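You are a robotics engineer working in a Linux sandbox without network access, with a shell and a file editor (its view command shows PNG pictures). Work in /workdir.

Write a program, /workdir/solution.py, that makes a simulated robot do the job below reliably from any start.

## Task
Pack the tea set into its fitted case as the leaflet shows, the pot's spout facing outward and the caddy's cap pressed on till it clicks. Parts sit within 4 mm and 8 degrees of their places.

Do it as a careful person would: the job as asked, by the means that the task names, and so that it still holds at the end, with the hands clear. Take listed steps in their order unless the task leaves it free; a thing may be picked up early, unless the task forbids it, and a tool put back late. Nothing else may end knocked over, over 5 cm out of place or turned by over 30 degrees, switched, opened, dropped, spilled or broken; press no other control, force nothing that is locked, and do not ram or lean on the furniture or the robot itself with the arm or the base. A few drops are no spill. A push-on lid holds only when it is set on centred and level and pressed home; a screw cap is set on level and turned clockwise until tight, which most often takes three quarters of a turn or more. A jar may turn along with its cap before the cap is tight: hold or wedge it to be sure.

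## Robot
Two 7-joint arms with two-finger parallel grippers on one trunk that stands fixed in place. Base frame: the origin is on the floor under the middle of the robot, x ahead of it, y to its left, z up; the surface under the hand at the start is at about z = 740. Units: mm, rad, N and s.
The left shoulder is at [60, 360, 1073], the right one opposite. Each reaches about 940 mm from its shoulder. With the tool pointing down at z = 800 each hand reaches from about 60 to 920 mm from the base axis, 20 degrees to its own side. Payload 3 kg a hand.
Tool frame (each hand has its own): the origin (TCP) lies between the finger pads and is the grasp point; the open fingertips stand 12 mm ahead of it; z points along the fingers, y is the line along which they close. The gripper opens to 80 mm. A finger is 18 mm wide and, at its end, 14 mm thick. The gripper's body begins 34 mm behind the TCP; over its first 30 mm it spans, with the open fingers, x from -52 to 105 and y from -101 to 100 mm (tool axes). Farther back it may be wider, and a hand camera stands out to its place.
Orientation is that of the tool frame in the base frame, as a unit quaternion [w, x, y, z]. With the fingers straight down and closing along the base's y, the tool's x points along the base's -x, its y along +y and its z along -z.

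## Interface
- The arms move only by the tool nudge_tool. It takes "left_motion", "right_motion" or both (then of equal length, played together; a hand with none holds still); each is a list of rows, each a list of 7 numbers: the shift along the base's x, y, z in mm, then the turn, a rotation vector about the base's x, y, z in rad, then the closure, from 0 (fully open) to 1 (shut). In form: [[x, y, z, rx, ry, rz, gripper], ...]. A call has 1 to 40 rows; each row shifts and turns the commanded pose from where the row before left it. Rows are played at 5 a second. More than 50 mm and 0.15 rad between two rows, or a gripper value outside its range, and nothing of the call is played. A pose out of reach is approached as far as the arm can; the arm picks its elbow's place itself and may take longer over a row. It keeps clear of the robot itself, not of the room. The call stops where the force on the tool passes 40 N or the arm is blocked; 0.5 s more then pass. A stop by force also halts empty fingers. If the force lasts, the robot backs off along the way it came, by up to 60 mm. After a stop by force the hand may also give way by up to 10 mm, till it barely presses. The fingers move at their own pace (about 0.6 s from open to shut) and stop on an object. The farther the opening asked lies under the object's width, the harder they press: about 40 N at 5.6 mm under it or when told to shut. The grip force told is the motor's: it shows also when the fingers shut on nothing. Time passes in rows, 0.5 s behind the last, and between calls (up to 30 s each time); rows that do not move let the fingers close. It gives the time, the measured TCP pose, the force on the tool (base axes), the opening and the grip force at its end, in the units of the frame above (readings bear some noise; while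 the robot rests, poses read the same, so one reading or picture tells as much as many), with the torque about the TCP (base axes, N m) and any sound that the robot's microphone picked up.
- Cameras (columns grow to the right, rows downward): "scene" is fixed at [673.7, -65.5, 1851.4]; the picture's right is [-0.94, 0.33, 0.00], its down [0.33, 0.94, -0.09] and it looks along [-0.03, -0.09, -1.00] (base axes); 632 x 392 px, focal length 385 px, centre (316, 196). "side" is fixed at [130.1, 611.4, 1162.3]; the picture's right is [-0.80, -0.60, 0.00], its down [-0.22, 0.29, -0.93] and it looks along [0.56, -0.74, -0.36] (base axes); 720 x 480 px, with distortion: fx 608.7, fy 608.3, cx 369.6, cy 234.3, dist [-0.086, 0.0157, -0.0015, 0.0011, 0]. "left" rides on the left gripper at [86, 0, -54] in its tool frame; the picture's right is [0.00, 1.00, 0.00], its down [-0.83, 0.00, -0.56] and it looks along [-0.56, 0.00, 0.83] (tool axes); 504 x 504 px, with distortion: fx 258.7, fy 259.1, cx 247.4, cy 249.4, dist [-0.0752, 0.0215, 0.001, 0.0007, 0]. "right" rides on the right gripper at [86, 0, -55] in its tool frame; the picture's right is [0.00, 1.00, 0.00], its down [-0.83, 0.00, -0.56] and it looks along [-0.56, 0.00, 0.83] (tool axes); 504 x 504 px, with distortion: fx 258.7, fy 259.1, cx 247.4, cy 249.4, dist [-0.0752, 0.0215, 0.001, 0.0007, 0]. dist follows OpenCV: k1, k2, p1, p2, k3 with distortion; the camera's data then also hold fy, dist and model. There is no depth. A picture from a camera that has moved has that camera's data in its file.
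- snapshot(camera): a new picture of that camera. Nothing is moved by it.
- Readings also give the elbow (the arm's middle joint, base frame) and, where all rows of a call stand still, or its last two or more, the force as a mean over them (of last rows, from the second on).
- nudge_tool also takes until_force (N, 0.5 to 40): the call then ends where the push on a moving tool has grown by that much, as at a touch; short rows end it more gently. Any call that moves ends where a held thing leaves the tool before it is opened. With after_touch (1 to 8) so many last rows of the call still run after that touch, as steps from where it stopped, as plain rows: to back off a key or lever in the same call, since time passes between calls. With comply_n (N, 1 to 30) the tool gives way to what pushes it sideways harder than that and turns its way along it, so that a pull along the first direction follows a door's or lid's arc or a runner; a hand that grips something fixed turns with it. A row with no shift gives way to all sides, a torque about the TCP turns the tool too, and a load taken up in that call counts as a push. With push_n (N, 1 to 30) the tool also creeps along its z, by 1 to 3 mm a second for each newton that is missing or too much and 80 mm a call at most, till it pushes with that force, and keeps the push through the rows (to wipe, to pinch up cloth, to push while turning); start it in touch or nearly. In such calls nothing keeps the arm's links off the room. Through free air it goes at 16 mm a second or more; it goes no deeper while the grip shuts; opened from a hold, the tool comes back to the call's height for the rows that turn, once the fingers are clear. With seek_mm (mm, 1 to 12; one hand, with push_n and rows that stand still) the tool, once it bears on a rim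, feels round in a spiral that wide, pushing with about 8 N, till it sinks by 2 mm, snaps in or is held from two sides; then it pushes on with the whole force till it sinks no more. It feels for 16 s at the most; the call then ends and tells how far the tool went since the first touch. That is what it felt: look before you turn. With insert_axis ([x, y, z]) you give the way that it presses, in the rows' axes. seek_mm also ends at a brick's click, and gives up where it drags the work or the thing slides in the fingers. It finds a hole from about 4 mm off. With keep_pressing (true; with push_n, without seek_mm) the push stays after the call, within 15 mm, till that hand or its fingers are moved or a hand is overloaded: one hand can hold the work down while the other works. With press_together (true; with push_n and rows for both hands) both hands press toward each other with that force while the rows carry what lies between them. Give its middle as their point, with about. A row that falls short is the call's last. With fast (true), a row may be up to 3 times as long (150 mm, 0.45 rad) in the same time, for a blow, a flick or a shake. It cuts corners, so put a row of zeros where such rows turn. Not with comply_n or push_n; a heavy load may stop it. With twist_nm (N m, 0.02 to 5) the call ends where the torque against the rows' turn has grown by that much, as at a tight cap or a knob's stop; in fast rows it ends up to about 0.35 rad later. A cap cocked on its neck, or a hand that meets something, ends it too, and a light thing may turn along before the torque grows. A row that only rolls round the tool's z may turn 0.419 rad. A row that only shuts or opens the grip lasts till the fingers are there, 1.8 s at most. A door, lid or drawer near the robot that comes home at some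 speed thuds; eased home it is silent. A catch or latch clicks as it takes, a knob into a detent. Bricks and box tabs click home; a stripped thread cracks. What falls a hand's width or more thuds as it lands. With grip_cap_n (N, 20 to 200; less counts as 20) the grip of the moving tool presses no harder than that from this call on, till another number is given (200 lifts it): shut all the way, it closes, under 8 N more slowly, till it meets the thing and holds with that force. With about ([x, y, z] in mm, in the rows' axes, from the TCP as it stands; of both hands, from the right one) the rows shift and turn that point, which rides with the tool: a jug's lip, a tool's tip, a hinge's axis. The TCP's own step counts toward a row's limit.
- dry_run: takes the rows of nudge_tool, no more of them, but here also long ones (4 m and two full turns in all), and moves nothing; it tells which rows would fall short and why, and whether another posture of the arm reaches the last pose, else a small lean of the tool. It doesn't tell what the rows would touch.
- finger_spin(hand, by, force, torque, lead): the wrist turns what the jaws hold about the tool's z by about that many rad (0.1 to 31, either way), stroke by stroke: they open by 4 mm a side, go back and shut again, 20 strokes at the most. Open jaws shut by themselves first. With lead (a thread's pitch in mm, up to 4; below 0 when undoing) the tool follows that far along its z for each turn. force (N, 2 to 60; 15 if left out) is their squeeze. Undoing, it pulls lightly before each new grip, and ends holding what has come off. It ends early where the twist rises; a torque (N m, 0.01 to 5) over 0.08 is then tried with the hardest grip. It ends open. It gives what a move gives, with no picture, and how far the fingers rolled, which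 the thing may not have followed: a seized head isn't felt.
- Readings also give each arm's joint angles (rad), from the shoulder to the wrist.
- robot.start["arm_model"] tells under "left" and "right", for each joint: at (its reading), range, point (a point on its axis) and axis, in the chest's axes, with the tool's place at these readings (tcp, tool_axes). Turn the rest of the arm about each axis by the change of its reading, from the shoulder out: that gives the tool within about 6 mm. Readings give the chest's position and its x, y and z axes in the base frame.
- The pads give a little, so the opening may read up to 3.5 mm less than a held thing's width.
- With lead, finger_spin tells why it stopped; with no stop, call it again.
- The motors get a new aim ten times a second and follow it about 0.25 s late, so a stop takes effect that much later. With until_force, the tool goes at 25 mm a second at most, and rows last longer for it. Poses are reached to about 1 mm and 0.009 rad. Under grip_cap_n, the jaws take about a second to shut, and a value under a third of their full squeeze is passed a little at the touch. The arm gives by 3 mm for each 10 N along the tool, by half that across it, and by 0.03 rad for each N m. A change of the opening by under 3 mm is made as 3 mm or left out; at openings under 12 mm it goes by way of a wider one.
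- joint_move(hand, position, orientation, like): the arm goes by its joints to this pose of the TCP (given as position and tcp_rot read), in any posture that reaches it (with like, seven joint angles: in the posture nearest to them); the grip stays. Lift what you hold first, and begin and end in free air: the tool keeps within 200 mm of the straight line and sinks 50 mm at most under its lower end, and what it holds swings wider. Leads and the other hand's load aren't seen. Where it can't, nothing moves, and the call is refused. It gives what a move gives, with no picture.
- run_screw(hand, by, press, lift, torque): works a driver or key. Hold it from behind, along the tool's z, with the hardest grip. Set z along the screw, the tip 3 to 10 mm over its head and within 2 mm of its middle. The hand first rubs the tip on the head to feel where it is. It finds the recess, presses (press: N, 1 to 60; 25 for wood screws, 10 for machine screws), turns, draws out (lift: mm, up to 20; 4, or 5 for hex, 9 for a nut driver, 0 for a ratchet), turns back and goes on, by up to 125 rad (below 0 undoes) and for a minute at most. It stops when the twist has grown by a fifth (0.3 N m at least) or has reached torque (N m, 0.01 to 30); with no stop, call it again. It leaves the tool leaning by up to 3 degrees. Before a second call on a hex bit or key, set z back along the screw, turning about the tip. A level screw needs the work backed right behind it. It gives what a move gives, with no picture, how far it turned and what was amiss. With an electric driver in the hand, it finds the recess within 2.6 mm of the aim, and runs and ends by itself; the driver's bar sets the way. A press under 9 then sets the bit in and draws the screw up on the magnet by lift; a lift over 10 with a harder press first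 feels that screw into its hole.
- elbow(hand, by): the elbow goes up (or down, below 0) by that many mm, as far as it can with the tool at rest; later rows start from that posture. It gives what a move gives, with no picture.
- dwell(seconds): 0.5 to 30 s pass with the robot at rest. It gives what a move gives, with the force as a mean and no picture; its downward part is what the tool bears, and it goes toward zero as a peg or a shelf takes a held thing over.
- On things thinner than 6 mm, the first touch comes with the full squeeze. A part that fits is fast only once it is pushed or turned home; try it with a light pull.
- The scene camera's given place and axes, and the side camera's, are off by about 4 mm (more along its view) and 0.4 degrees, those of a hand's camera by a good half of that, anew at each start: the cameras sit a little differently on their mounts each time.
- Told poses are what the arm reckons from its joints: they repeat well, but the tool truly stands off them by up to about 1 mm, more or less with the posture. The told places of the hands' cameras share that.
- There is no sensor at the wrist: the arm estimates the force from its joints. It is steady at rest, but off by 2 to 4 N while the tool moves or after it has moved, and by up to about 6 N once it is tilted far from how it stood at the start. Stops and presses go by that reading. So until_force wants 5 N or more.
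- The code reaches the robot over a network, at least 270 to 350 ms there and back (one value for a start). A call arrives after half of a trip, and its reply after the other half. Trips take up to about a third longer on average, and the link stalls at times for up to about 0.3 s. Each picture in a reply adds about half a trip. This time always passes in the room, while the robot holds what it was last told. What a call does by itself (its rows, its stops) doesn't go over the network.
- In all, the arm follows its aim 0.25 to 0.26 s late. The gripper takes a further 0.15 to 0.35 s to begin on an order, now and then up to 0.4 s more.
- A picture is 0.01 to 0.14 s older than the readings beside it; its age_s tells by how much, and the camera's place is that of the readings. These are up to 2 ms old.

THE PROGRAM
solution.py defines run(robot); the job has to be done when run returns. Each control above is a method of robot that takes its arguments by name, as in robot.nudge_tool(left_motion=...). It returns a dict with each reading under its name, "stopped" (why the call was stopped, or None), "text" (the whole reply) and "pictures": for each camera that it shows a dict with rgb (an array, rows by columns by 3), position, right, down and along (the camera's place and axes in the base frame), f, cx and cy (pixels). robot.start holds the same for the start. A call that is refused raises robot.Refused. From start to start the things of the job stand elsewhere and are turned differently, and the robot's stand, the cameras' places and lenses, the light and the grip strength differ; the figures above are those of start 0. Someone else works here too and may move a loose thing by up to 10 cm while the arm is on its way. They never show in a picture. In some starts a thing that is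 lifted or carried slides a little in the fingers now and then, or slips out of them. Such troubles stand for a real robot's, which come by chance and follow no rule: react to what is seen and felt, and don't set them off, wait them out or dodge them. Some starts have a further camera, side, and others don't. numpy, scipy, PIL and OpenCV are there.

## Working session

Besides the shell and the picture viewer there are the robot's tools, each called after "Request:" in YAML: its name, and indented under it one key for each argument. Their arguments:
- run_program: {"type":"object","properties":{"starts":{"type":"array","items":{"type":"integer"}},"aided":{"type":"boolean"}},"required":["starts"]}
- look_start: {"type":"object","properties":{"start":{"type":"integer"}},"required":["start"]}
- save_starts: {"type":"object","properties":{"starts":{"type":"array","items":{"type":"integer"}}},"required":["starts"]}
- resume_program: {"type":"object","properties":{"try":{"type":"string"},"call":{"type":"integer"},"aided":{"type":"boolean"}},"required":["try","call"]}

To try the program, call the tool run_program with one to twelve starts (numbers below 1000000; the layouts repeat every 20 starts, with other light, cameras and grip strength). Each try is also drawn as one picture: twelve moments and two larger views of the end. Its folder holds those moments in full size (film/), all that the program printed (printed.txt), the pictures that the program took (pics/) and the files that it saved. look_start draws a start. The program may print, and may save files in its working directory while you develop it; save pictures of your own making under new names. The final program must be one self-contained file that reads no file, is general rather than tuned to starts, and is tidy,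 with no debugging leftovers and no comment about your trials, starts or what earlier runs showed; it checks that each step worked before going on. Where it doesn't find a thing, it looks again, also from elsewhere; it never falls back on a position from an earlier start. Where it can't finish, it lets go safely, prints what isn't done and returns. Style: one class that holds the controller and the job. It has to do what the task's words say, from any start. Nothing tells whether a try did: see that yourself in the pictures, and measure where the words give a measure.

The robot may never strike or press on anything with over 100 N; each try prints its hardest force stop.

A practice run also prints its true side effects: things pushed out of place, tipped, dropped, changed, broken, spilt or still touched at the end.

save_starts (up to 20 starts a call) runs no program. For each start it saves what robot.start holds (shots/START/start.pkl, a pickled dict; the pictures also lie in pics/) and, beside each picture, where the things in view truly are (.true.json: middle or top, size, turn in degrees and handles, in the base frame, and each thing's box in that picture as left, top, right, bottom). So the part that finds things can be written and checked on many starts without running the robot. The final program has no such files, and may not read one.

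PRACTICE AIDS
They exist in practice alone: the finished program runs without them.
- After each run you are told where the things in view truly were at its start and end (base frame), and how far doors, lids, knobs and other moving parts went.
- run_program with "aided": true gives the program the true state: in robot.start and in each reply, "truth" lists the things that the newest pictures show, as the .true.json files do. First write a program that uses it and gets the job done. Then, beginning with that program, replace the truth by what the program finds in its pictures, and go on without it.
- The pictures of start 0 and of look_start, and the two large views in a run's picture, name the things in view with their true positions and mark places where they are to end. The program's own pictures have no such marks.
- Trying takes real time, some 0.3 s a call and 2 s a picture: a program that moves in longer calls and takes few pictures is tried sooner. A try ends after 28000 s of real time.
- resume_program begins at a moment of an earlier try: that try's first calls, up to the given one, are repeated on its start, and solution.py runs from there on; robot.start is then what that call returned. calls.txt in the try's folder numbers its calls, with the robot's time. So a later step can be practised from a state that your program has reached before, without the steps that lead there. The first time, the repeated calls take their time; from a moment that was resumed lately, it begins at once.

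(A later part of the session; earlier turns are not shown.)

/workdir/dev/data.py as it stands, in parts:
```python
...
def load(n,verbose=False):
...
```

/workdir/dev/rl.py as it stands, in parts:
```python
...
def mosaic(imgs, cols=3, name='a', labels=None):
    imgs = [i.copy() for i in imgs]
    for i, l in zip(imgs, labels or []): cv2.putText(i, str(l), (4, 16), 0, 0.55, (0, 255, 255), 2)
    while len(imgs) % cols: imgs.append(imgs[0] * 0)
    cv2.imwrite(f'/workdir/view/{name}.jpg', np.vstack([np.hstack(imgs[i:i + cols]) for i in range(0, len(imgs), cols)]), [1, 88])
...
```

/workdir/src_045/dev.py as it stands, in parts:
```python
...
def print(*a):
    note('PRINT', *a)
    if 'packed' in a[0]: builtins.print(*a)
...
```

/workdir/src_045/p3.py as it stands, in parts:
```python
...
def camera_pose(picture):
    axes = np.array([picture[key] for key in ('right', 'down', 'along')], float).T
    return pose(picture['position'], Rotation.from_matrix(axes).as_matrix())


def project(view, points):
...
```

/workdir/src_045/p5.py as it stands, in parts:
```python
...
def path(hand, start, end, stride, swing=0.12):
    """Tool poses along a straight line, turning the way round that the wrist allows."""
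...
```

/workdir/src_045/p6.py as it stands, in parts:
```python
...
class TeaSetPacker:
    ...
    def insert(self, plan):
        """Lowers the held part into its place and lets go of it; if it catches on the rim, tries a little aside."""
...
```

Request:
run_program:
  starts: [210,211,212,213,214,215,216,217,218,219,220,221]

```text
start 210: the program ran to its end; ended at 1262 s after 639 calls; force stops 0; side effects: none; picture: runs/045_start210/film.png
truly, at the start (base frame, mm): small clay pot middle [660.0, 295.0, 775.0], turned -82.0 degrees; steel infuser middle [746.0, 442.0, 759.0], turned 88.0 degrees; clay pot lid middle [578.0, 250.0, 761.0], turned -90.0 degrees; pale green serving jug middle [665.0, -155.0, 778.0], turned -90.0 degrees; bamboo sieve middle [599.0, -358.0, 760.0], turned -166.0 degrees; blue tea caddy middle [670.0, -325.0, 779.0], turned -90.0 degrees; pale green tasting cup middle [575.0, 340.0, 767.0], turned -90.0 degrees; pale green tasting cup middle [576.0, 450.0, 767.0], turned 152.0 degrees; pale green tasting cup middle [580.0, -155.0, 767.0], turned -90.0 degrees; pale green tasting cup middle [603.0, -234.0, 767.0], turned -2.0 degrees; square bamboo saucer middle [495.0, 255.0, 753.0], turned -96.0 degrees; square bamboo saucer middle [490.0, 340.0, 753.0], turned -92.0 degrees; square bamboo saucer middle [428.0, 434.0, 749.0], turned 71.0 degrees; square bamboo saucer middle [495.0, -155.0, 753.0], turned -84.0 degrees; bamboo tongs middle [515.0, -281.0, 756.0], turned -90.0 degrees; bamboo pot brush middle [472.0, -280.0, 756.0], turned -90.0 degrees
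truly, at the end (base frame, mm): small clay pot middle [626.0, 124.0, 785.0], turned -90.0 degrees; steel infuser middle [626.0, 125.0, 800.0], turned 29.0 degrees; clay pot lid middle [626.0, 124.0, 824.0], turned -92.0 degrees; pale green serving jug middle [625.0, 23.0, 788.0], turned -87.0 degrees; bamboo sieve middle [624.0, 23.0, 815.0], turned -150.0 degrees; blue tea caddy middle [625.0, -51.0, 789.0], turned -84.0 degrees; pale green tasting cup middle [554.0, 152.0, 777.0], turned -91.0 degrees; pale green tasting cup middle [554.0, 152.0, 787.0], turned 142.0 degrees; pale green tasting cup middle [554.0, 86.0, 777.0], turned -84.0 degrees; pale green tasting cup middle [555.0, 86.0, 787.0], turned -5.0 degrees; square bamboo saucer middle [553.0, -18.0, 779.0], turned 0.0 degrees; square bamboo saucer middle [553.0, -18.0, 763.0], turned -90.0 degrees; square bamboo saucer middle [553.0, -18.0, 787.0], turned 90.0 degrees; square bamboo saucer middle [553.0, -18.0, 771.0], turned 180.0 degrees; bamboo tongs middle [498.0, 118.0, 782.0], turned -90.0 degrees; bamboo pot brush middle [497.0, -20.0, 782.0], turned -90.0 degrees
The tea set is packed.

start 211: the program ran to its end; ended at 1262 s after 650 calls; force stops 0; side effects: none; picture: runs/045_start211/film.png
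truly, at the start (base frame, mm): small clay pot middle [685.0, 184.0, 775.0], turned 75.0 degrees; steel infuser middle [699.0, 303.0, 768.0], turned 175.0 degrees; clay pot lid middle [578.0, 150.0, 761.0], turned -90.0 degrees; pale green serving jug middle [679.0, -243.0, 778.0], turned -77.0 degrees; bamboo sieve middle [585.0, -425.0, 760.0], turned -90.0 degrees; blue tea caddy middle [670.0, -425.0, 779.0], turned -90.0 degrees; pale green tasting cup middle [575.0, 240.0, 767.0], turned -90.0 degrees; pale green tasting cup middle [613.0, 342.0, 767.0], turned -5.0 degrees; pale green tasting cup middle [580.0, -255.0, 767.0], turned -90.0 degrees; pale green tasting cup middle [585.0, -340.0, 767.0], turned -90.0 degrees; square bamboo saucer middle [495.0, 155.0, 753.0], turned -96.0 degrees; square bamboo saucer middle [490.0, 240.0, 753.0], turned -92.0 degrees; square bamboo saucer middle [521.0, 324.0, 753.0], turned 127.0 degrees; square bamboo saucer middle [495.0, -255.0, 753.0], turned -84.0 degrees; bamboo tongs middle [515.0, -381.0, 756.0], turned -90.0 degrees; bamboo pot brush middle [472.0, -380.0, 756.0], turned -90.0 degrees
truly, at the end (base frame, mm): small clay pot middle [625.0, 24.0, 785.0], turned -90.0 degrees; steel infuser middle [624.0, 25.0, 800.0], turned 174.0 degrees; clay pot lid middle [624.0, 24.0, 824.0], turned -95.0 degrees; pale green serving jug middle [625.0, -78.0, 788.0], turned -86.0 degrees; bamboo sieve middle [624.0, -77.0, 815.0], turned -86.0 degrees; blue tea caddy middle [625.0, -151.0, 789.0], turned -83.0 degrees; pale green tasting cup middle [554.0, 52.0, 777.0], turned -82.0 degrees; pale green tasting cup middle [554.0, -14.0, 787.0], turned -3.0 degrees; pale green tasting cup middle [554.0, -14.0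, 777.0], turned -77.0 degrees; pale green tasting cup middle [554.0, 52.0, 787.0], turned -91.0 degrees; square bamboo saucer middle [554.0, -118.0, 763.0], turned 180.0 degrees; square bamboo saucer middle [554.0, -119.0, 779.0], turned -90.0 degrees; square bamboo saucer middle [554.0, -118.0, 787.0], turned 180.0 degrees; square bamboo saucer middle [553.0, -117.0, 771.0], turned 180.0 degrees; bamboo tongs middle [497.0, 19.0, 782.0], turned -90.0 degrees; bamboo pot brush middle [497.0, -119.0, 782.0], turned -90.0 degrees
Setback: the saucer slipped out of the fingers.
The tea set is packed.

start 212: the program ran to its end; ended at 1154 s after 596 calls; force stops 0; side effects: none; picture: runs/045_start212/film.png
truly, at the start (base frame, mm): small clay pot middle [728.0, 126.0, 775.0], turned 69.0 degrees; steel infuser middle [739.0, 230.0, 768.0], turned 50.0 degrees; clay pot lid middle [628.0, 100.0, 761.0], turned -90.0 degrees; pale green serving jug middle [715.0, -305.0, 778.0], turned -90.0 degrees; bamboo sieve middle [660.0, -501.0, 760.0], turned 16.0 degrees; blue tea caddy middle [740.0, -450.0, 779.0], turned 176.0 degrees; pale green tasting cup middle [625.0, 190.0, 767.0], turned -90.0 degrees; pale green tasting cup middle [635.0, 275.0, 767.0], turned -90.0 degrees; pale green tasting cup middle [630.0, -305.0, 767.0], turned -90.0 degrees; pale green tasting cup middle [594.0, -408.0, 767.0], turned 157.0 degrees; square bamboo saucer middle [545.0, 105.0, 753.0], turned -96.0 degrees; square bamboo saucer middle [540.0, 190.0, 753.0], turned -92.0 degrees; square bamboo saucer middle [506.0, 312.0, 753.0], turned 152.0 degrees; square bamboo saucer middle [545.0, -305.0, 753.0], turned -84.0 degrees; bamboo tongs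 middle [401.0, -482.0, 747.0], turned 116.0 degrees; bamboo pot brush middle [522.0, -430.0, 756.0], turned -90.0 degrees
truly, at the end (base frame, mm): small clay pot middle [674.0, -25.0, 785.0], turned -90.0 degrees; steel infuser middle [674.0, -25.0, 800.0], turned 49.0 degrees; clay pot lid middle [674.0, -25.0, 824.0], turned -89.0 degrees; pale green serving jug middle [674.0, -128.0, 788.0], turned -88.0 degrees; bamboo sieve middle [674.0, -127.0, 815.0], turned 13.0 degrees; blue tea caddy middle [674.0, -200.0, 789.0], turned -174.0 degrees; pale green tasting cup middle [604.0, 1.0, 777.0], turned -97.0 degrees; pale green tasting cup middle [603.0, 1.0, 787.0], turned -88.0 degrees; pale green tasting cup middle [604.0, -63.0, 777.0], turned -89.0 degrees; pale green tasting cup middle [604.0, -63.0, 787.0], turned 174.0 degrees; square bamboo saucer middle [604.0, -169.0, 763.0], turned 180.0 degrees; square bamboo saucer middle [603.0, -168.0, 771.0], turned -180.0 degrees; square bamboo saucer middle [603.0, -168.0, 779.0], turned 180.0 degrees; square bamboo saucer middle [604.0, -168.0, 787.0], turned 180.0 degrees; bamboo tongs middle [546.0, -32.0, 782.0], turned -89.0 degrees; bamboo pot brush middle [547.0, -169.0, 782.0], turned -89.0 degrees
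The tea set is packed.

start 213: the program ran to its end; ended at 1296 s after 674 calls; force stops 0; side effects: none; picture: runs/045_start213/film.png
truly, at the start (base frame, mm): small clay pot middle [660.0, 145.0, 775.0], turned -82.0 degrees; steel infuser middle [744.0, 241.0, 759.0], turned 54.0 degrees; clay pot lid middle [578.0, 100.0, 761.0], turned -90.0 degrees; pale green serving jug middle [678.0, -288.0, 778.0], turned -6.0 degrees; bamboo sieve middle [600.0, -495.0, 760.0], turned -161.0 degrees; blue tea caddy middle [709.0, -483.0, 779.0], turned 96.0 degrees; pale green tasting cup middle [575.0, 190.0, 767.0], turned -90.0 degrees; pale green tasting cup middle [604.0, 299.0, 767.0], turned -108.0 degrees; pale green tasting cup middle [580.0, -305.0, 767.0], turned -90.0 degrees; pale green tasting cup middle [585.0, -390.0, 767.0], turned -90.0 degrees; square bamboo saucer middle [495.0, 105.0, 753.0], turned -96.0 degrees; square bamboo saucer middle [490.0, 190.0, 753.0], turned -92.0 degrees; square bamboo saucer middle [508.0, 299.0, 753.0], turned 57.0 degrees; square bamboo saucer middle [495.0, -305.0, 753.0], turned -84.0 degrees; bamboo tongs middle [370.0, -471.0, 747.0], turned -131.0 degrees; bamboo pot brush middle [472.0, -430.0, 756.0], turned -90.0 degrees
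truly, at the end (base frame, mm): small clay pot middle [624.0, -26.0, 785.0], turned -91.0 degrees; steel infuser middle [624.0, -26.0, 800.0], turned 59.0 degrees; clay pot lid middle [624.0, -27.0, 824.0], turned -89.0 degrees; pale green serving jug middle [625.0, -127.0, 788.0], turned -92.0 degrees; bamboo sieve middle [624.0, -128.0, 815.0], turned -173.0 degrees; blue tea caddy middle [625.0, -200.0, 789.0], turned 111.0 degrees; pale green tasting cup middle [554.0, 2.0, 777.0], turned -83.0 degrees; pale green tasting cup middle [554.0, 3.0, 787.0], turned -102.0 degrees; pale green tasting cup middle [555.0, -63.0, 777.0], turned -87.0 degrees; pale green tasting cup middle [555.0, -62.0, 787.0], turned -87.0 degrees; square bamboo saucer middle [553.0, -168.0, 763.0], turned 180.0 degrees; square bamboo saucer middle [554.0, -168.0, 779.0], turned 179.0 degrees; square bamboo saucer middle [553.0, -168.0, 787.0], turned 90.0 degrees; square bamboo saucer middle [554.0, -169.0, 771.0], turned 180.0 degrees; bamboo tongs middle [496.0, -32.0, 782.0], turned -89.0 degrees; bamboo pot brush middle [497.0, -170.0, 782.0], turned -90.0 degrees
The sieve no longer sits right.
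Setback: the sieve does not sit right.
The tea set is packed.

start 214: the program ran to its end; ended at 1310 s after 691 calls; force stops 0; side effects: none; picture: runs/045_start214/film.png
truly, at the start (base frame, mm): small clay pot middle [660.0, 145.0, 775.0], turned -82.0 degrees; steel infuser middle [655.0, 242.0, 768.0], turned 122.0 degrees; clay pot lid middle [578.0, 100.0, 761.0], turned -90.0 degrees; pale green serving jug middle [665.0, -305.0, 778.0], turned -90.0 degrees; bamboo sieve middle [592.0, -511.0, 760.0], turned -9.0 degrees; blue tea caddy middle [670.0, -475.0, 779.0], turned -90.0 degrees; pale green tasting cup middle [575.0, 190.0, 767.0], turned -90.0 degrees; pale green tasting cup middle [546.0, 355.0, 759.0], turned 1.0 degrees; pale green tasting cup middle [580.0, -305.0, 767.0], turned -90.0 degrees; pale green tasting cup middle [585.0, -390.0, 767.0], turned -90.0 degrees; square bamboo saucer middle [495.0, 105.0, 753.0], turned -96.0 degrees; square bamboo saucer middle [490.0, 190.0, 753.0], turned -92.0 degrees; square bamboo saucer middle [347.0, 266.0, 744.0], turned 1.0 degrees; square bamboo saucer middle [495.0, -305.0, 753.0], turned -84.0 degrees; bamboo tongs middle [515.0, -431.0, 756.0], turned -90.0 degrees; bamboo pot brush middle [472.0, -430.0, 756.0], turned -90.0 degrees
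truly, at the end (base frame, mm): small clay pot middle [625.0, -26.0, 785.0], turned -90.0 degrees; steel infuser middle [625.0, -26.0, 800.0], turned 125.0 degrees; clay pot lid middle [626.0, -26.0, 824.0], turned -87.0 degrees; pale green serving jug middle [624.0, -127.0, 788.0], turned -91.0 degrees; bamboo sieve middle [625.0, -128.0, 815.0], turned 28.0 degrees; blue tea caddy middle [625.0, -201.0, 789.0], turned -84.0 degrees; pale green tasting cup middle [554.0, 1.0, 777.0], turned -90.0 degrees; pale green tasting cup middle [554.0, -65.0, 787.0], turned -146.0 degrees; pale green tasting cup middle [554.0, -64.0, 777.0], turned -87.0 degrees; pale green tasting cup middle [554.0, 2.0, 787.0], turned -85.0 degrees; square bamboo saucer middle [554.0, -168.0, 787.0], turned -180.0 degrees; square bamboo saucer middle [554.0, -168.0, 779.0], turned 179.0 degrees; square bamboo saucer middle [553.0, -168.0, 771.0], turned 0.0 degrees; square bamboo saucer middle [554.0, -168.0, 763.0], turned -180.0 degrees; bamboo tongs middle [497.0, -32.0, 782.0], turned -90.0 degrees; bamboo pot brush middle [498.0, -169.0, 782.0], turned -90.0 degrees
The sieve no longer sits right.
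Setback: the sieve does not sit right.
The tea set is packed.

start 215: the program ran to its end; ended at 1226 s after 639 calls; force stops 0; side effects: none; picture: runs/045_start215/film.png
truly, at the start (base frame, mm): small clay pot middle [760.0, 195.0, 775.0], turned -82.0 degrees; steel infuser middle [755.0, 363.0, 768.0], turned 33.0 degrees; clay pot lid middle [678.0, 150.0, 761.0], turned -90.0 degrees; pale green serving jug middle [765.0, -255.0, 778.0], turned -90.0 degrees; bamboo sieve middle [693.0, -467.0, 760.0], turned 6.0 degrees; blue tea caddy middle [779.0, -460.0, 779.0], turned -57.0 degrees; pale green tasting cup middle [675.0, 240.0, 767.0], turned -90.0 degrees; pale green tasting cup middle [749.0, 291.0, 767.0], turned -6.0 degrees; pale green tasting cup middle [680.0, -255.0, 767.0], turned -90.0 degrees; pale green tasting cup middle [627.0, -354.0, 767.0], turned 72.0 degrees; square bamboo saucer middle [595.0, 155.0, 753.0], turned -96.0 degrees; square bamboo saucer middle [590.0, 240.0, 753.0], turned -92.0 degrees; square bamboo saucer middle [595.0, 325.0, 753.0], turned -88.0 degrees; square bamboo saucer middle [595.0, -255.0, 753.0], turned -84.0 degrees; bamboo tongs middle [546.0, -468.0, 756.0], turned -3.0 degrees; bamboo pot brush middle [572.0, -380.0, 756.0], turned -90.0 degrees
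truly, at the end (base frame, mm): small clay pot middle [725.0, 25.0, 785.0], turned -90.0 degrees; steel infuser middle [726.0, 25.0, 800.0], turned 34.0 degrees; clay pot lid middle [726.0, 24.0, 824.0], turned -94.0 degrees; pale green serving jug middle [726.0, -78.0, 788.0], turned -90.0 degrees; bamboo sieve middle [726.0, -78.0, 815.0], turned 9.0 degrees; blue tea caddy middle [725.0, -151.0, 789.0], turned -50.0 degrees; pale green tasting cup middle [654.0, 52.0, 777.0], turned -76.0 degrees; pale green tasting cup middle [654.0, 51.0, 787.0], turned -12.0 degrees; pale green tasting cup middle [654.0, -14.0, 777.0], turned -83.0 degrees; pale green tasting cup middle [654.0, -14.0, 787.0], turned 88.0 degrees; square bamboo saucer middle [654.0, -118.0, 771.0], turned -180.0 degrees; square bamboo saucer middle [653.0, -118.0, 787.0], turned -90.0 degrees; square bamboo saucer middle [653.0, -118.0, 779.0], turned -90.0 degrees; square bamboo saucer middle [653.0, -118.0, 763.0], turned 180.0 degrees; bamboo tongs middle [596.0, 18.0, 782.0], turned -88.0 degrees; bamboo pot brush middle [598.0, -120.0, 782.0], turned -90.0 degrees
Setback: the lid is not where it was.
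The tea set is packed.

start 216: the program ran to its end; ended at 1267 s after 650 calls; force stops 0; side effects: none; picture: runs/045_start216/film.png
truly, at the start (base frame, mm): small clay pot middle [743.0, 283.0, 775.0], turned -42.0 degrees; steel infuser middle [720.0, 375.0, 768.0], turned -90.0 degrees; clay pot lid middle [628.0, 200.0, 761.0], turned -90.0 degrees; pale green serving jug middle [715.0, -205.0, 778.0], turned -90.0 degrees; bamboo sieve middle [628.0, -388.0, 760.0], turned 135.0 degrees; blue tea caddy middle [715.0, -359.0, 779.0], turned 124.0 degrees; pale green tasting cup middle [625.0, 290.0, 767.0], turned -90.0 degrees; pale green tasting cup middle [646.0, 410.0, 767.0], turned -59.0 degrees; pale green tasting cup middle [630.0, -205.0, 767.0], turned -90.0 degrees; pale green tasting cup middle [635.0, -290.0, 767.0], turned -90.0 degrees; square bamboo saucer middle [545.0, 205.0, 753.0], turned -96.0 degrees; square bamboo saucer middle [540.0, 290.0, 753.0], turned -92.0 degrees; square bamboo saucer middle [538.0, 409.0, 753.0], turned 121.0 degrees; square bamboo saucer middle [545.0, -205.0, 753.0], turned -84.0 degrees; bamboo tongs middle [565.0, -331.0, 756.0], turned -90.0 degrees; bamboo pot brush middle [522.0, -330.0, 756.0], turned -90.0 degrees
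truly, at the end (base frame, mm): small clay pot middle [675.0, 75.0, 785.0], turned -90.0 degrees; steel infuser middle [674.0, 76.0, 800.0], turned -91.0 degrees; clay pot lid middle [674.0, 76.0, 824.0], turned -94.0 degrees; pale green serving jug middle [676.0, -28.0, 788.0], turned -88.0 degrees; bamboo sieve middle [675.0, -27.0, 815.0], turned -151.0 degrees; blue tea caddy middle [675.0, -100.0, 789.0], turned 120.0 degrees; pale green tasting cup middle [604.0, 102.0, 777.0], turned -89.0 degrees; pale green tasting cup middle [603.0, 102.0, 787.0], turned -68.0 degrees; pale green tasting cup middle [604.0, 37.0, 777.0], turned -86.0 degrees; pale green tasting cup middle [604.0, 37.0, 787.0], turned -90.0 degrees; square bamboo saucer middle [603.0, -68.0, 787.0], turned 0.0 degrees; square bamboo saucer middle [604.0, -68.0, 771.0], turned -90.0 degrees; square bamboo saucer middle [604.0, -68.0, 779.0], turned 180.0 degrees; square bamboo saucer middle [603.0, -69.0, 763.0], turned 180.0 degrees; bamboo tongs middle [546.0, 69.0, 782.0], turned -90.0 degrees; bamboo pot brush middle [547.0, -69.0, 782.0], turned -91.0 degrees
The sieve no longer sits right.
Setback: the sieve does not sit right.
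The tea set is packed.

start 217: the program ran to its end; ended at 1125 s after 601 calls; force stops 0; side effects: none; picture: runs/045_start217/film.png
truly, at the start (base frame, mm): small clay pot middle [687.0, 235.0, 775.0], turned -7.0 degrees; steel infuser middle [677.0, 320.0, 768.0], turned 124.0 degrees; clay pot lid middle [578.0, 200.0, 761.0], turned -90.0 degrees; pale green serving jug middle [680.0, -223.0, 778.0], turned 10.0 degrees; bamboo sieve middle [585.0, -375.0, 760.0], turned -90.0 degrees; blue tea caddy middle [695.0, -410.0, 779.0], turned 66.0 degrees; pale green tasting cup middle [575.0, 290.0, 767.0], turned -90.0 degrees; pale green tasting cup middle [595.0, 364.0, 767.0], turned 178.0 degrees; pale green tasting cup middle [580.0, -205.0, 767.0], turned -90.0 degrees; pale green tasting cup middle [571.0, -286.0, 767.0], turned -103.0 degrees; square bamboo saucer middle [495.0, 205.0, 753.0], turned -96.0 degrees; square bamboo saucer middle [490.0, 290.0, 753.0], turned -92.0 degrees; square bamboo saucer middle [426.0, 391.0, 749.0], turned 22.0 degrees; square bamboo saucer middle [495.0, -205.0, 753.0], turned -84.0 degrees; bamboo tongs middle [515.0, -331.0, 756.0], turned -90.0 degrees; bamboo pot brush middle [472.0, -330.0, 756.0], turned -90.0 degrees
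truly, at the end (base frame, mm): small clay pot middle [625.0, 75.0, 785.0], turned -90.0 degrees; steel infuser middle [626.0, 75.0, 800.0], turned 130.0 degrees; clay pot lid middle [626.0, 75.0, 824.0], turned -92.0 degrees; pale green serving jug middle [625.0, -27.0, 788.0], turned -90.0 degrees; bamboo sieve middle [624.0, -27.0, 815.0], turned -68.0 degrees; blue tea caddy middle [625.0, -101.0, 789.0], turned 65.0 degrees; pale green tasting cup middle [554.0, 102.0, 777.0], turned -97.0 degrees; pale green tasting cup middle [554.0, 102.0, 787.0], turned 170.0 degrees; pale green tasting cup middle [553.0, 35.0, 777.0], turned -97.0 degrees; pale green tasting cup middle [553.0, 35.0, 787.0], turned -85.0 degrees; square bamboo saucer middle [553.0, -68.0, 771.0], turned 1.0 degrees; square bamboo saucer middle [553.0, -69.0, 763.0], turned -90.0 degrees; square bamboo saucer middle [553.0, -68.0, 779.0], turned 0.0 degrees; square bamboo saucer middle [553.0, -68.0, 787.0], turned -180.0 degrees; bamboo tongs middle [497.0, 68.0, 782.0], turned -90.0 degrees; bamboo pot brush middle [497.0, -69.0, 782.0], turned -89.0 degrees
The tea set is packed.

start 218: the program ran to its end; ended at 1254 s after 638 calls; force stops 0; side effects: none; picture: runs/045_start218/film.png
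truly, at the start (base frame, mm): small clay pot middle [764.0, 259.0, 775.0], turned -92.0 degrees; steel infuser middle [762.0, 405.0, 759.0], turned -178.0 degrees; clay pot lid middle [678.0, 150.0, 761.0], turned -90.0 degrees; pale green serving jug middle [765.0, -255.0, 778.0], turned -90.0 degrees; bamboo sieve middle [677.0, -447.0, 760.0], turned 2.0 degrees; blue tea caddy middle [782.0, -395.0, 779.0], turned -87.0 degrees; pale green tasting cup middle [675.0, 240.0, 767.0], turned -90.0 degrees; pale green tasting cup middle [693.0, 341.0, 767.0], turned 175.0 degrees; pale green tasting cup middle [680.0, -255.0, 767.0], turned -90.0 degrees; pale green tasting cup middle [697.0, -335.0, 767.0], turned 72.0 degrees; square bamboo saucer middle [595.0, 155.0, 753.0], turned -96.0 degrees; square bamboo saucer middle [590.0, 240.0, 753.0], turned -92.0 degrees; square bamboo saucer middle [429.0, 338.0, 744.0], turned 156.0 degrees; square bamboo saucer middle [595.0, -255.0, 753.0], turned -84.0 degrees; bamboo tongs middle [615.0, -381.0, 756.0], turned -90.0 degrees; bamboo pot brush middle [572.0, -380.0, 756.0], turned -90.0 degrees
truly, at the end (base frame, mm): small clay pot middle [725.0, 26.0, 785.0], turned -89.0 degrees; steel infuser middle [725.0, 26.0, 800.0], turned 165.0 degrees; clay pot lid middle [725.0, 26.0, 824.0], turned -91.0 degrees; pale green serving jug middle [726.0, -78.0, 788.0], turned -90.0 degrees; bamboo sieve middle [725.0, -78.0, 815.0], turned 13.0 degrees; blue tea caddy middle [725.0, -150.0, 789.0], turned -80.0 degrees; pale green tasting cup middle [654.0, 53.0, 777.0], turned -81.0 degrees; pale green tasting cup middle [654.0, 53.0, 787.0], turned 174.0 degrees; pale green tasting cup middle [654.0, -14.0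, 777.0], turned -78.0 degrees; pale green tasting cup middle [653.0, -15.0, 787.0], turned 79.0 degrees; square bamboo saucer middle [653.0, -118.0, 771.0], turned 180.0 degrees; square bamboo saucer middle [653.0, -118.0, 787.0], turned -90.0 degrees; square bamboo saucer middle [654.0, -118.0, 779.0], turned 180.0 degrees; square bamboo saucer middle [653.0, -118.0, 763.0], turned -179.0 degrees; bamboo tongs middle [597.0, 18.0, 782.0], turned -90.0 degrees; bamboo pot brush middle [597.0, -120.0, 782.0], turned -90.0 degrees
Setback: the pot is not where it was.
The tea set is packed.

start 219: the program ran to its end; ended at 1192 s after 652 calls; force stops 0; side effects: none; picture: runs/045_start219/film.png
truly, at the start (base frame, mm): small clay pot middle [730.0, 173.0, 775.0], turned 173.0 degrees; steel infuser middle [701.0, 316.0, 768.0], turned -5.0 degrees; clay pot lid middle [628.0, 100.0, 761.0], turned -90.0 degrees; pale green serving jug middle [724.0, -317.0, 778.0], turned -52.0 degrees; bamboo sieve middle [749.0, -486.0, 760.0], turned -97.0 degrees; blue tea caddy middle [509.0, -423.0, 779.0], turned -109.0 degrees; pale green tasting cup middle [625.0, 190.0, 767.0], turned -90.0 degrees; pale green tasting cup middle [615.0, 279.0, 767.0], turned 20.0 degrees; pale green tasting cup middle [630.0, -305.0, 767.0], turned -90.0 degrees; pale green tasting cup middle [635.0, -390.0, 767.0], turned -90.0 degrees; square bamboo saucer middle [545.0, 105.0, 753.0], turned -96.0 degrees; square bamboo saucer middle [540.0, 190.0, 753.0], turned -92.0 degrees; square bamboo saucer middle [479.0, 270.0, 749.0], turned 21.0 degrees; square bamboo saucer middle [545.0, -305.0, 753.0], turned -84.0 degrees; bamboo tongs middle [565.0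, -431.0, 756.0], turned -90.0 degrees; bamboo pot brush middle [606.0, -531.0, 747.0], turned -1.0 degrees
truly, at the end (base frame, mm): small clay pot middle [675.0, -24.0, 785.0], turned -91.0 degrees; steel infuser middle [676.0, -24.0, 800.0], turned -2.0 degrees; clay pot lid middle [676.0, -24.0, 824.0], turned -93.0 degrees; pale green serving jug middle [675.0, -129.0, 788.0], turned -90.0 degrees; bamboo sieve middle [676.0, -128.0, 815.0], turned -100.0 degrees; blue tea caddy middle [676.0, -200.0, 789.0], turned -121.0 degrees; pale green tasting cup middle [604.0, 1.0, 777.0], turned -92.0 degrees; pale green tasting cup middle [603.0, 1.0, 787.0], turned 19.0 degrees; pale green tasting cup middle [604.0, -64.0, 777.0], turned -92.0 degrees; pale green tasting cup middle [604.0, -64.0, 787.0], turned -94.0 degrees; square bamboo saucer middle [603.0, -169.0, 763.0], turned 180.0 degrees; square bamboo saucer middle [604.0, -168.0, 779.0], turned 180.0 degrees; square bamboo saucer middle [604.0, -168.0, 787.0], turned -90.0 degrees; square bamboo saucer middle [604.0, -168.0, 771.0], turned -180.0 degrees; bamboo tongs middle [548.0, -32.0, 782.0], turned -91.0 degrees; bamboo pot brush middle [546.0, -169.0, 782.0], turned -90.0 degrees
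The tea set is packed.

start 220: the program ran to its end; ended at 1121 s after 583 calls; force stops 0; side effects: none; picture: runs/045_start220/film.png
truly, at the start (base frame, mm): small clay pot middle [778.0, 90.0, 775.0], turned 31.0 degrees; steel infuser middle [762.0, 208.0, 768.0], turned -157.0 degrees; clay pot lid middle [678.0, 50.0, 761.0], turned -90.0 degrees; pale green serving jug middle [765.0, -355.0, 778.0], turned -90.0 degrees; bamboo sieve middle [685.0, -525.0, 760.0], turned -90.0 degrees; blue tea caddy middle [770.0, -558.0, 779.0], turned 150.0 degrees; pale green tasting cup middle [675.0, 140.0, 767.0], turned -90.0 degrees; pale green tasting cup middle [685.0, 225.0, 767.0], turned -90.0 degrees; pale green tasting cup middle [680.0, -355.0, 767.0], turned -90.0 degrees; pale green tasting cup middle [685.0, -440.0, 767.0], turned -90.0 degrees; square bamboo saucer middle [595.0, 55.0, 753.0], turned -96.0 degrees; square bamboo saucer middle [590.0, 140.0, 753.0], turned -92.0 degrees; square bamboo saucer middle [568.0, 231.0, 753.0], turned -17.0 degrees; square bamboo saucer middle [595.0, -355.0, 753.0], turned -84.0 degrees; bamboo tongs middle [615.0, -481.0, 756.0], turned -90.0 degrees; bamboo pot brush middle [572.0, -480.0, 756.0], turned -90.0 degrees
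truly, at the end (base frame, mm): small clay pot middle [724.0, -75.0, 785.0], turned -90.0 degrees; steel infuser middle [724.0, -73.0, 800.0], turned -159.0 degrees; clay pot lid middle [725.0, -73.0, 824.0], turned -91.0 degrees; pale green serving jug middle [725.0, -178.0, 788.0], turned -90.0 degrees; bamboo sieve middle [724.0, -178.0, 815.0], turned -67.0 degrees; blue tea caddy middle [725.0, -250.0, 789.0], turned 156.0 degrees; pale green tasting cup middle [653.0, -114.0, 787.0], turned -94.0 degrees; pale green tasting cup middle [654.0, -48.0, 787.0], turned -92.0 degrees; pale green tasting cup middle [654.0, -114.0, 777.0], turned -85.0 degrees; pale green tasting cup middle [654.0, -48.0, 777.0], turned -102.0 degrees; square bamboo saucer middle [654.0, -218.0, 763.0], turned 180.0 degrees; square bamboo saucer middle [653.0, -218.0, 771.0], turned 180.0 degrees; square bamboo saucer middle [653.0, -218.0, 779.0], turned -90.0 degrees; square bamboo saucer middle [654.0, -218.0, 787.0], turned 180.0 degrees; bamboo tongs middle [597.0, -82.0, 782.0], turned -90.0 degrees; bamboo pot brush middle [597.0, -220.0, 782.0], turned -90.0 degrees
The tea set is packed.

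start 221: the program ran to its end; ended at 1834 s after 949 calls; force stops 1, the hardest at 50 N; side effects: none; picture: runs/045_start221/film.png
truly, at the start (base frame, mm): small clay pot middle [660.0, 295.0, 775.0], turned -82.0 degrees; steel infuser middle [692.0, 448.0, 768.0], turned -95.0 degrees; clay pot lid middle [578.0, 250.0, 761.0], turned -90.0 degrees; pale green serving jug middle [665.0, -155.0, 778.0], turned -90.0 degrees; bamboo sieve middle [580.0, -364.0, 760.0], turned 3.0 degrees; blue tea caddy middle [662.0, -349.0, 779.0], turned 147.0 degrees; pale green tasting cup middle [575.0, 340.0, 767.0], turned -90.0 degrees; pale green tasting cup middle [610.0, 421.0, 767.0], turned -176.0 degrees; pale green tasting cup middle [580.0, -155.0, 767.0], turned -90.0 degrees; pale green tasting cup middle [585.0, -240.0, 767.0], turned -90.0 degrees; square bamboo saucer middle [495.0, 255.0, 753.0], turned -96.0 degrees; square bamboo saucer middle [490.0, 340.0, 753.0], turned -92.0 degrees; square bamboo saucer middle [497.0, 449.0, 753.0], turned -166.0 degrees; square bamboo saucer middle [495.0, -155.0, 753.0], turned -84.0 degrees; bamboo tongs middle [367.0, -333.0, 747.0], turned -107.0 degrees; bamboo pot brush middle [472.0, -280.0, 756.0], turned -90.0 degrees
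truly, at the end (base frame, mm): small clay pot middle [625.0, 125.0, 785.0], turned -89.0 degrees; steel infuser middle [625.0, 125.0, 800.0], turned -97.0 degrees; clay pot lid middle [625.0, 125.0, 824.0], turned -94.0 degrees; pale green serving jug middle [625.0, 22.0, 788.0], turned -90.0 degrees; bamboo sieve middle [625.0, 23.0, 815.0], turned -2.0 degrees; blue tea caddy middle [625.0, -49.0, 789.0], turned 148.0 degrees; pale green tasting cup middle [554.0, 153.0, 777.0], turned -80.0 degrees; pale green tasting cup middle [555.0, 153.0, 787.0], turned 170.0 degrees; pale green tasting cup middle [554.0, 87.0, 777.0], turned -91.0 degrees; pale green tasting cup middle [554.0, 88.0, 787.0], turned -88.0 degrees; square bamboo saucer middle [553.0, -18.0, 787.0], turned 0.0 degrees; square bamboo saucer middle [553.0, -19.0, 771.0], turned -90.0 degrees; square bamboo saucer middle [553.0, -18.0, 763.0], turned -180.0 degrees; square bamboo saucer middle [553.0, -18.0, 779.0], turned 180.0 degrees; bamboo tongs middle [498.0, 118.0, 782.0], turned -90.0 degrees; bamboo pot brush middle [497.0, -20.0, 782.0], turned -91.0 degrees
The sieve no longer sits right.
Setback: the sieve does not sit right.
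The sieve no longer sits right.
Setback: the sieve was not gripped.
Setback: the sieve was not gripped.
Setback: the sieve was not gripped.
Setback: the sieve was not gripped.
Setback: the sieve was not gripped.
Setback: the left hand was held up on its way.
The tea set is packed.
```

```bash
cd /workdir; cat runs/045_start221/printed.txt; grep -n -i "stop\|force" runs/045_start221/calls.txt | head; ls runs/045_start221/film runs/045_start221/pics | head -40; ls runs/045_start221/pics | wc -l
python3 - <<'EOF'
import cv2, numpy as np, glob
tiles=[]
for s in range(210,222):
    im=cv2.imread(f'runs/045_start{s}/film.png')
    print(s, im.shape)
EOF
```

```text
The sieve no longer sits right.
Setback: the sieve does not sit right.
The sieve no longer sits right.
Setback: the sieve was not gripped.
Setback: the sieve was not gripped.
Setback: the sieve was not gripped.
Setback: the sieve was not gripped.
Setback: the sieve was not gripped.
Setback: the left hand was held up on its way.
The tea set is packed.
runs/045_start221/film:
00_0s.png
01_49s.png
02_87s.png
03_196s.png
04_274s.png
05_427s.png
06_592s.png
07_866s.png
08_1020s.png
09_1268s.png
10_1487s.png
11_1834s.png

runs/045_start221/pics:
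000_left.json
000_left.png
000_right.json
000_right.png
000_scene.json
000_scene.png
000_side.json
000_side.png
005_right.json
005_right.png
008_right.json
008_right.png
012_right.json
012_right.png
016_right.json
016_right.png
020_right.json
020_right.png
023_right.json
023_right.png
027_right.json
027_right.png
031_right.json
031_right.png
034_right.json
500
210 (1000, 1280, 3)
211 (1000, 1280, 3)
212 (1000, 1280, 3)
213 (1000, 1280, 3)
214 (1000, 1280, 3)
215 (1000, 1280, 3)
216 (1000, 1280, 3)
217 (1000, 1280, 3)
218 (1000, 1280, 3)
219 (1000, 1280, 3)
220 (1000, 1280, 3)
221 (1000, 1280, 3)
```

View /workdir/runs/045_start221/film.png

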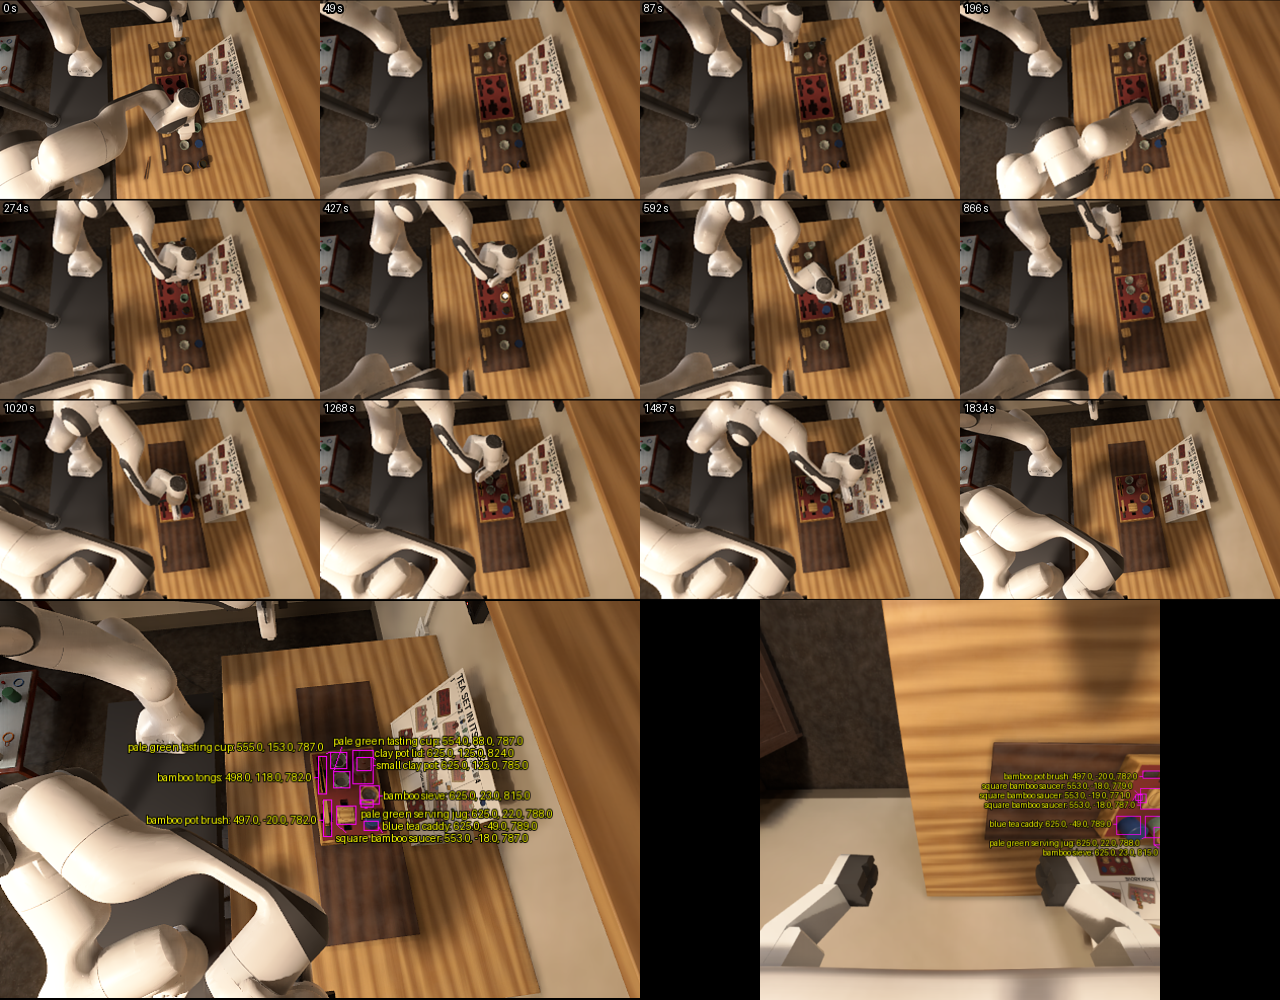

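```bash
cd /workdir; awk '$4=="snapshot" && $2>1200 {printf "%s:%s ", $1, $2}' runs/045_start221/calls.txt; echo; cat dev/rl.py | head -40; ls runs/045_start221/pics | tail -150 | grep png | tr '\n' ' '
```

```text
645:1202.7 648:1207.1 651:1213.3 654:1216.6 657:1219.9 660:1223.1 664:1234.9 667:1239.4 671:1248.0 674:1252.4 679:1273.1 681:1277.7 685:1292.4 688:1297.8 694:1306.9 697:1310.1 703:1328.0 705:1332.6 709:1347.0 712:1352.2 718:1360.7 721:1364.0 726:1384.8 730:1400.9 733:1406.2 739:1415.2 742:1418.5 747:1440.0 751:1454.6 754:1459.8 760:1468.9 763:1472.1 768:1487.6 772:1502.5 775:1507.9 783:1520.2 786:1523.9 789:1527.2 792:1530.9 795:1534.1 798:1537.8 802:1545.0 805:1548.7 808:1551.9 811:1555.6 814:1558.8 817:1562.5 821:1578.0 824:1581.4 827:1584.8 830:1588.5 833:1592.2 836:1596.1 839:1600.0 842:1603.2 846:1610.5 849:1614.0 852:1617.5 855:1621.1 858:1624.8 861:1628.5 864:1632.4 867:1635.6 872:1663.5 876:1679.8 879:1685.4 886:1706.8 894:1724.1 897:1727.3 900:1730.6 903:1733.9 907:1744.3 911:1752.1 914:1757.3 920:1769.6 922:1772.2 929:1783.8 933:1793.1 936:1797.5 940:1806.0 943:1810.5 948:1828.5 
import sys, pickle; sys.path.insert(0, '/workdir/dev')
import numpy as np, cv2
src = ''.join(open(f'/workdir/src/p{i}.py').read() for i in range(1, 6))
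exec(src)
np.set_printoptions(precision=1, suppress=True, linewidth=200)
def shots(run): return pickle.load(open(f'/workdir/runs/{run}/shots.pkl', 'rb'))
def V(s):
    pic = {**s['pic'], 'rgb': cv2.imdecode(s['pic']['rgb'], 1)}
    v = make_view(pic, s['tool'], s['camera'], s['gap'], s['foam']); v.raw = pic['rgb']; return v
def B(s): return Record(**s['bench'])
def P(s): return [Record(kind=k, frame=f) for k, f in s['parts']]
def pf(f): return '%s t%.1f y%.0f' % (f[:3, 3], tilt_of(f), np.degrees(np.arctan2(f[1, 0], f[0, 0])))
def draw(s, extra=(), known=True, zoom=1, crop=None, gain=1.0):
    v = V(s); img = cv2.resize(np.clip(v.raw[..., ::-1] * gain, 0, 255).astype(np.uint8), None, fx=zoom, fy=zoom, interpolation=cv2.INTER_CUBIC)
    items = [(SHAPES[k], f, (0, 255, 0)) for k, f in s['parts']] if known else []
    if known and s['load']: items.append((SHAPES[s['load'][0]], s['tool'] @ s['load'][1], (255, 255, 0)))
    items += [(SHAPES[k] if isinstance(k, str) else k, f, (255, 0, 255)) for k, f in extra]
    for sh, f, c in items:
        n, w = edges_in_sight(v, sh, f, ())
        for p in project(v, carry(f, sh.points[n])): cv2.circle(img, tuple(np.rint((p + .5) * zoom - .5).astype(int).tolist()), 0 if zoom < 2 else 1, c, -1)
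    if crop is not None:
        c = np.rint(project(v, np.array(crop[0], float)) * zoom).astype(int); h = int(crop[1] * zoom)
        img = cv2.copyMakeBorder(img, h, h, h, h, 0); c = np.clip(c, 0, 504 * zoom).astype(int); img = img[c[1]:c[1] + 2 * h, c[0]:c[0] + 2 * h]
    return img
def mosaic(imgs, cols=3, name='a', labels=None):
    imgs = [i.copy() for i in imgs]
    for i, l in zip(imgs, labels or []): cv2.putText(i, str(l), (4, 16), 0, 0.55, (0, 255, 255), 2)
    while len(imgs) % cols: imgs.append(imgs[0] * 0)
    cv2.imwrite(f'/workdir/view/{name}.jpg', np.vstack([np.hstack(imgs[i:i + cols]) for i in range(0, len(imgs), cols)]), [1, 88])
def track(S, name):
    last = None
    for i, s in enumerate(S):
        T = [(t['centre'], t['tilt']) for t in s['truth'] or [] if t['name'].endswith(name)]
        if T and T != last: print('  #%d t%.0f call %d' % (i, s['t'], s['call']), T); last = T
712_left.png 715_left.png 719_right.png 722_right.png 726_left.png 729_left.png 735_left.png 737_left.png 741_left.png 744_left.png 750_left.png 753_left.png 759_left.png 761_left.png 766_left.png 769_left.png 775_left.png 778_left.png 783_left.png 787_left.png 790_left.png 797_left.png 800_left.png 805_left.png 809_left.png 812_left.png 818_left.png 821_left.png 827_left.png 831_left.png 834_left.png 842_left.png 845_left.png 848_left.png 851_left.png 854_left.png 857_left.png 861_right.png 864_right.png 867_right.png 870_right.png 873_right.png 876_right.png 881_left.png 884_left.png 887_left.png 890_left.png 893_left.png 896_left.png 899_left.png 902_left.png 906_right.png 909_right.png 912_right.png 915_right.png 918_right.png 921_right.png 924_right.png 927_right.png 933_left.png 937_left.png 940_left.png 947_left.png 955_left.png 958_left.png 961_left.png 964_left.png 968_left.png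 973_left.png 976_left.png 982_left.png 984_left.png 991_left.png 995_right.png 998_right.png 
```

```bash
cd /workdir; python3 - <<'EOF'
import cv2, numpy as np, json, sys
sys.path.insert(0,'dev')
from rl import *
names='726_left 729_left 735_left 737_left 741_left 744_left 750_left 753_left 759_left 769_left 778_left 809_left 821_left 831_left 933_left 940_left 947_left 968_left 976_left 991_left'.split()
imgs=[]
for n in names:
    im=cv2.imread(f'runs/045_start221/pics/{n}.png'); j=json.load(open(f'runs/045_start221/pics/{n}.json'))
    if not imgs: print(j)
    cam=camera_pose(j); v=Record(camera=cam,focal=np.array([j['f'],j.get('fy',j['f'])]),centre=np.array([j['cx'],j['cy']]),dist=np.array(j['dist']))
    c=np.rint(project(v,np.array([625.,23,815]))).astype(int); h=100
    b=cv2.copyMakeBorder(im,h,h,h,h,0); c=np.clip(c,0,504)
    imgs.append(cv2.resize(b[c[1]:c[1]+2*h,c[0]:c[0]+2*h],(300,300),interpolation=cv2.INTER_CUBIC))
mosaic(imgs,5,'a',names)
EOF
```

```text
{'position': [463.1, 121.0, 948.0], 'right': [0.0007, 1.0, -0.0008], 'down': [0.8102, -0.0001, 0.5862], 'along': [0.5862, -0.0011, -0.8102], 'f': 258.7, 'cx': 247.4, 'cy': 249.4, 'fy': 259.1, 'dist': [-0.0752, 0.0215, 0.001, 0.0007, 0], 'model': 'radial', 'age_s': 0.025}
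```

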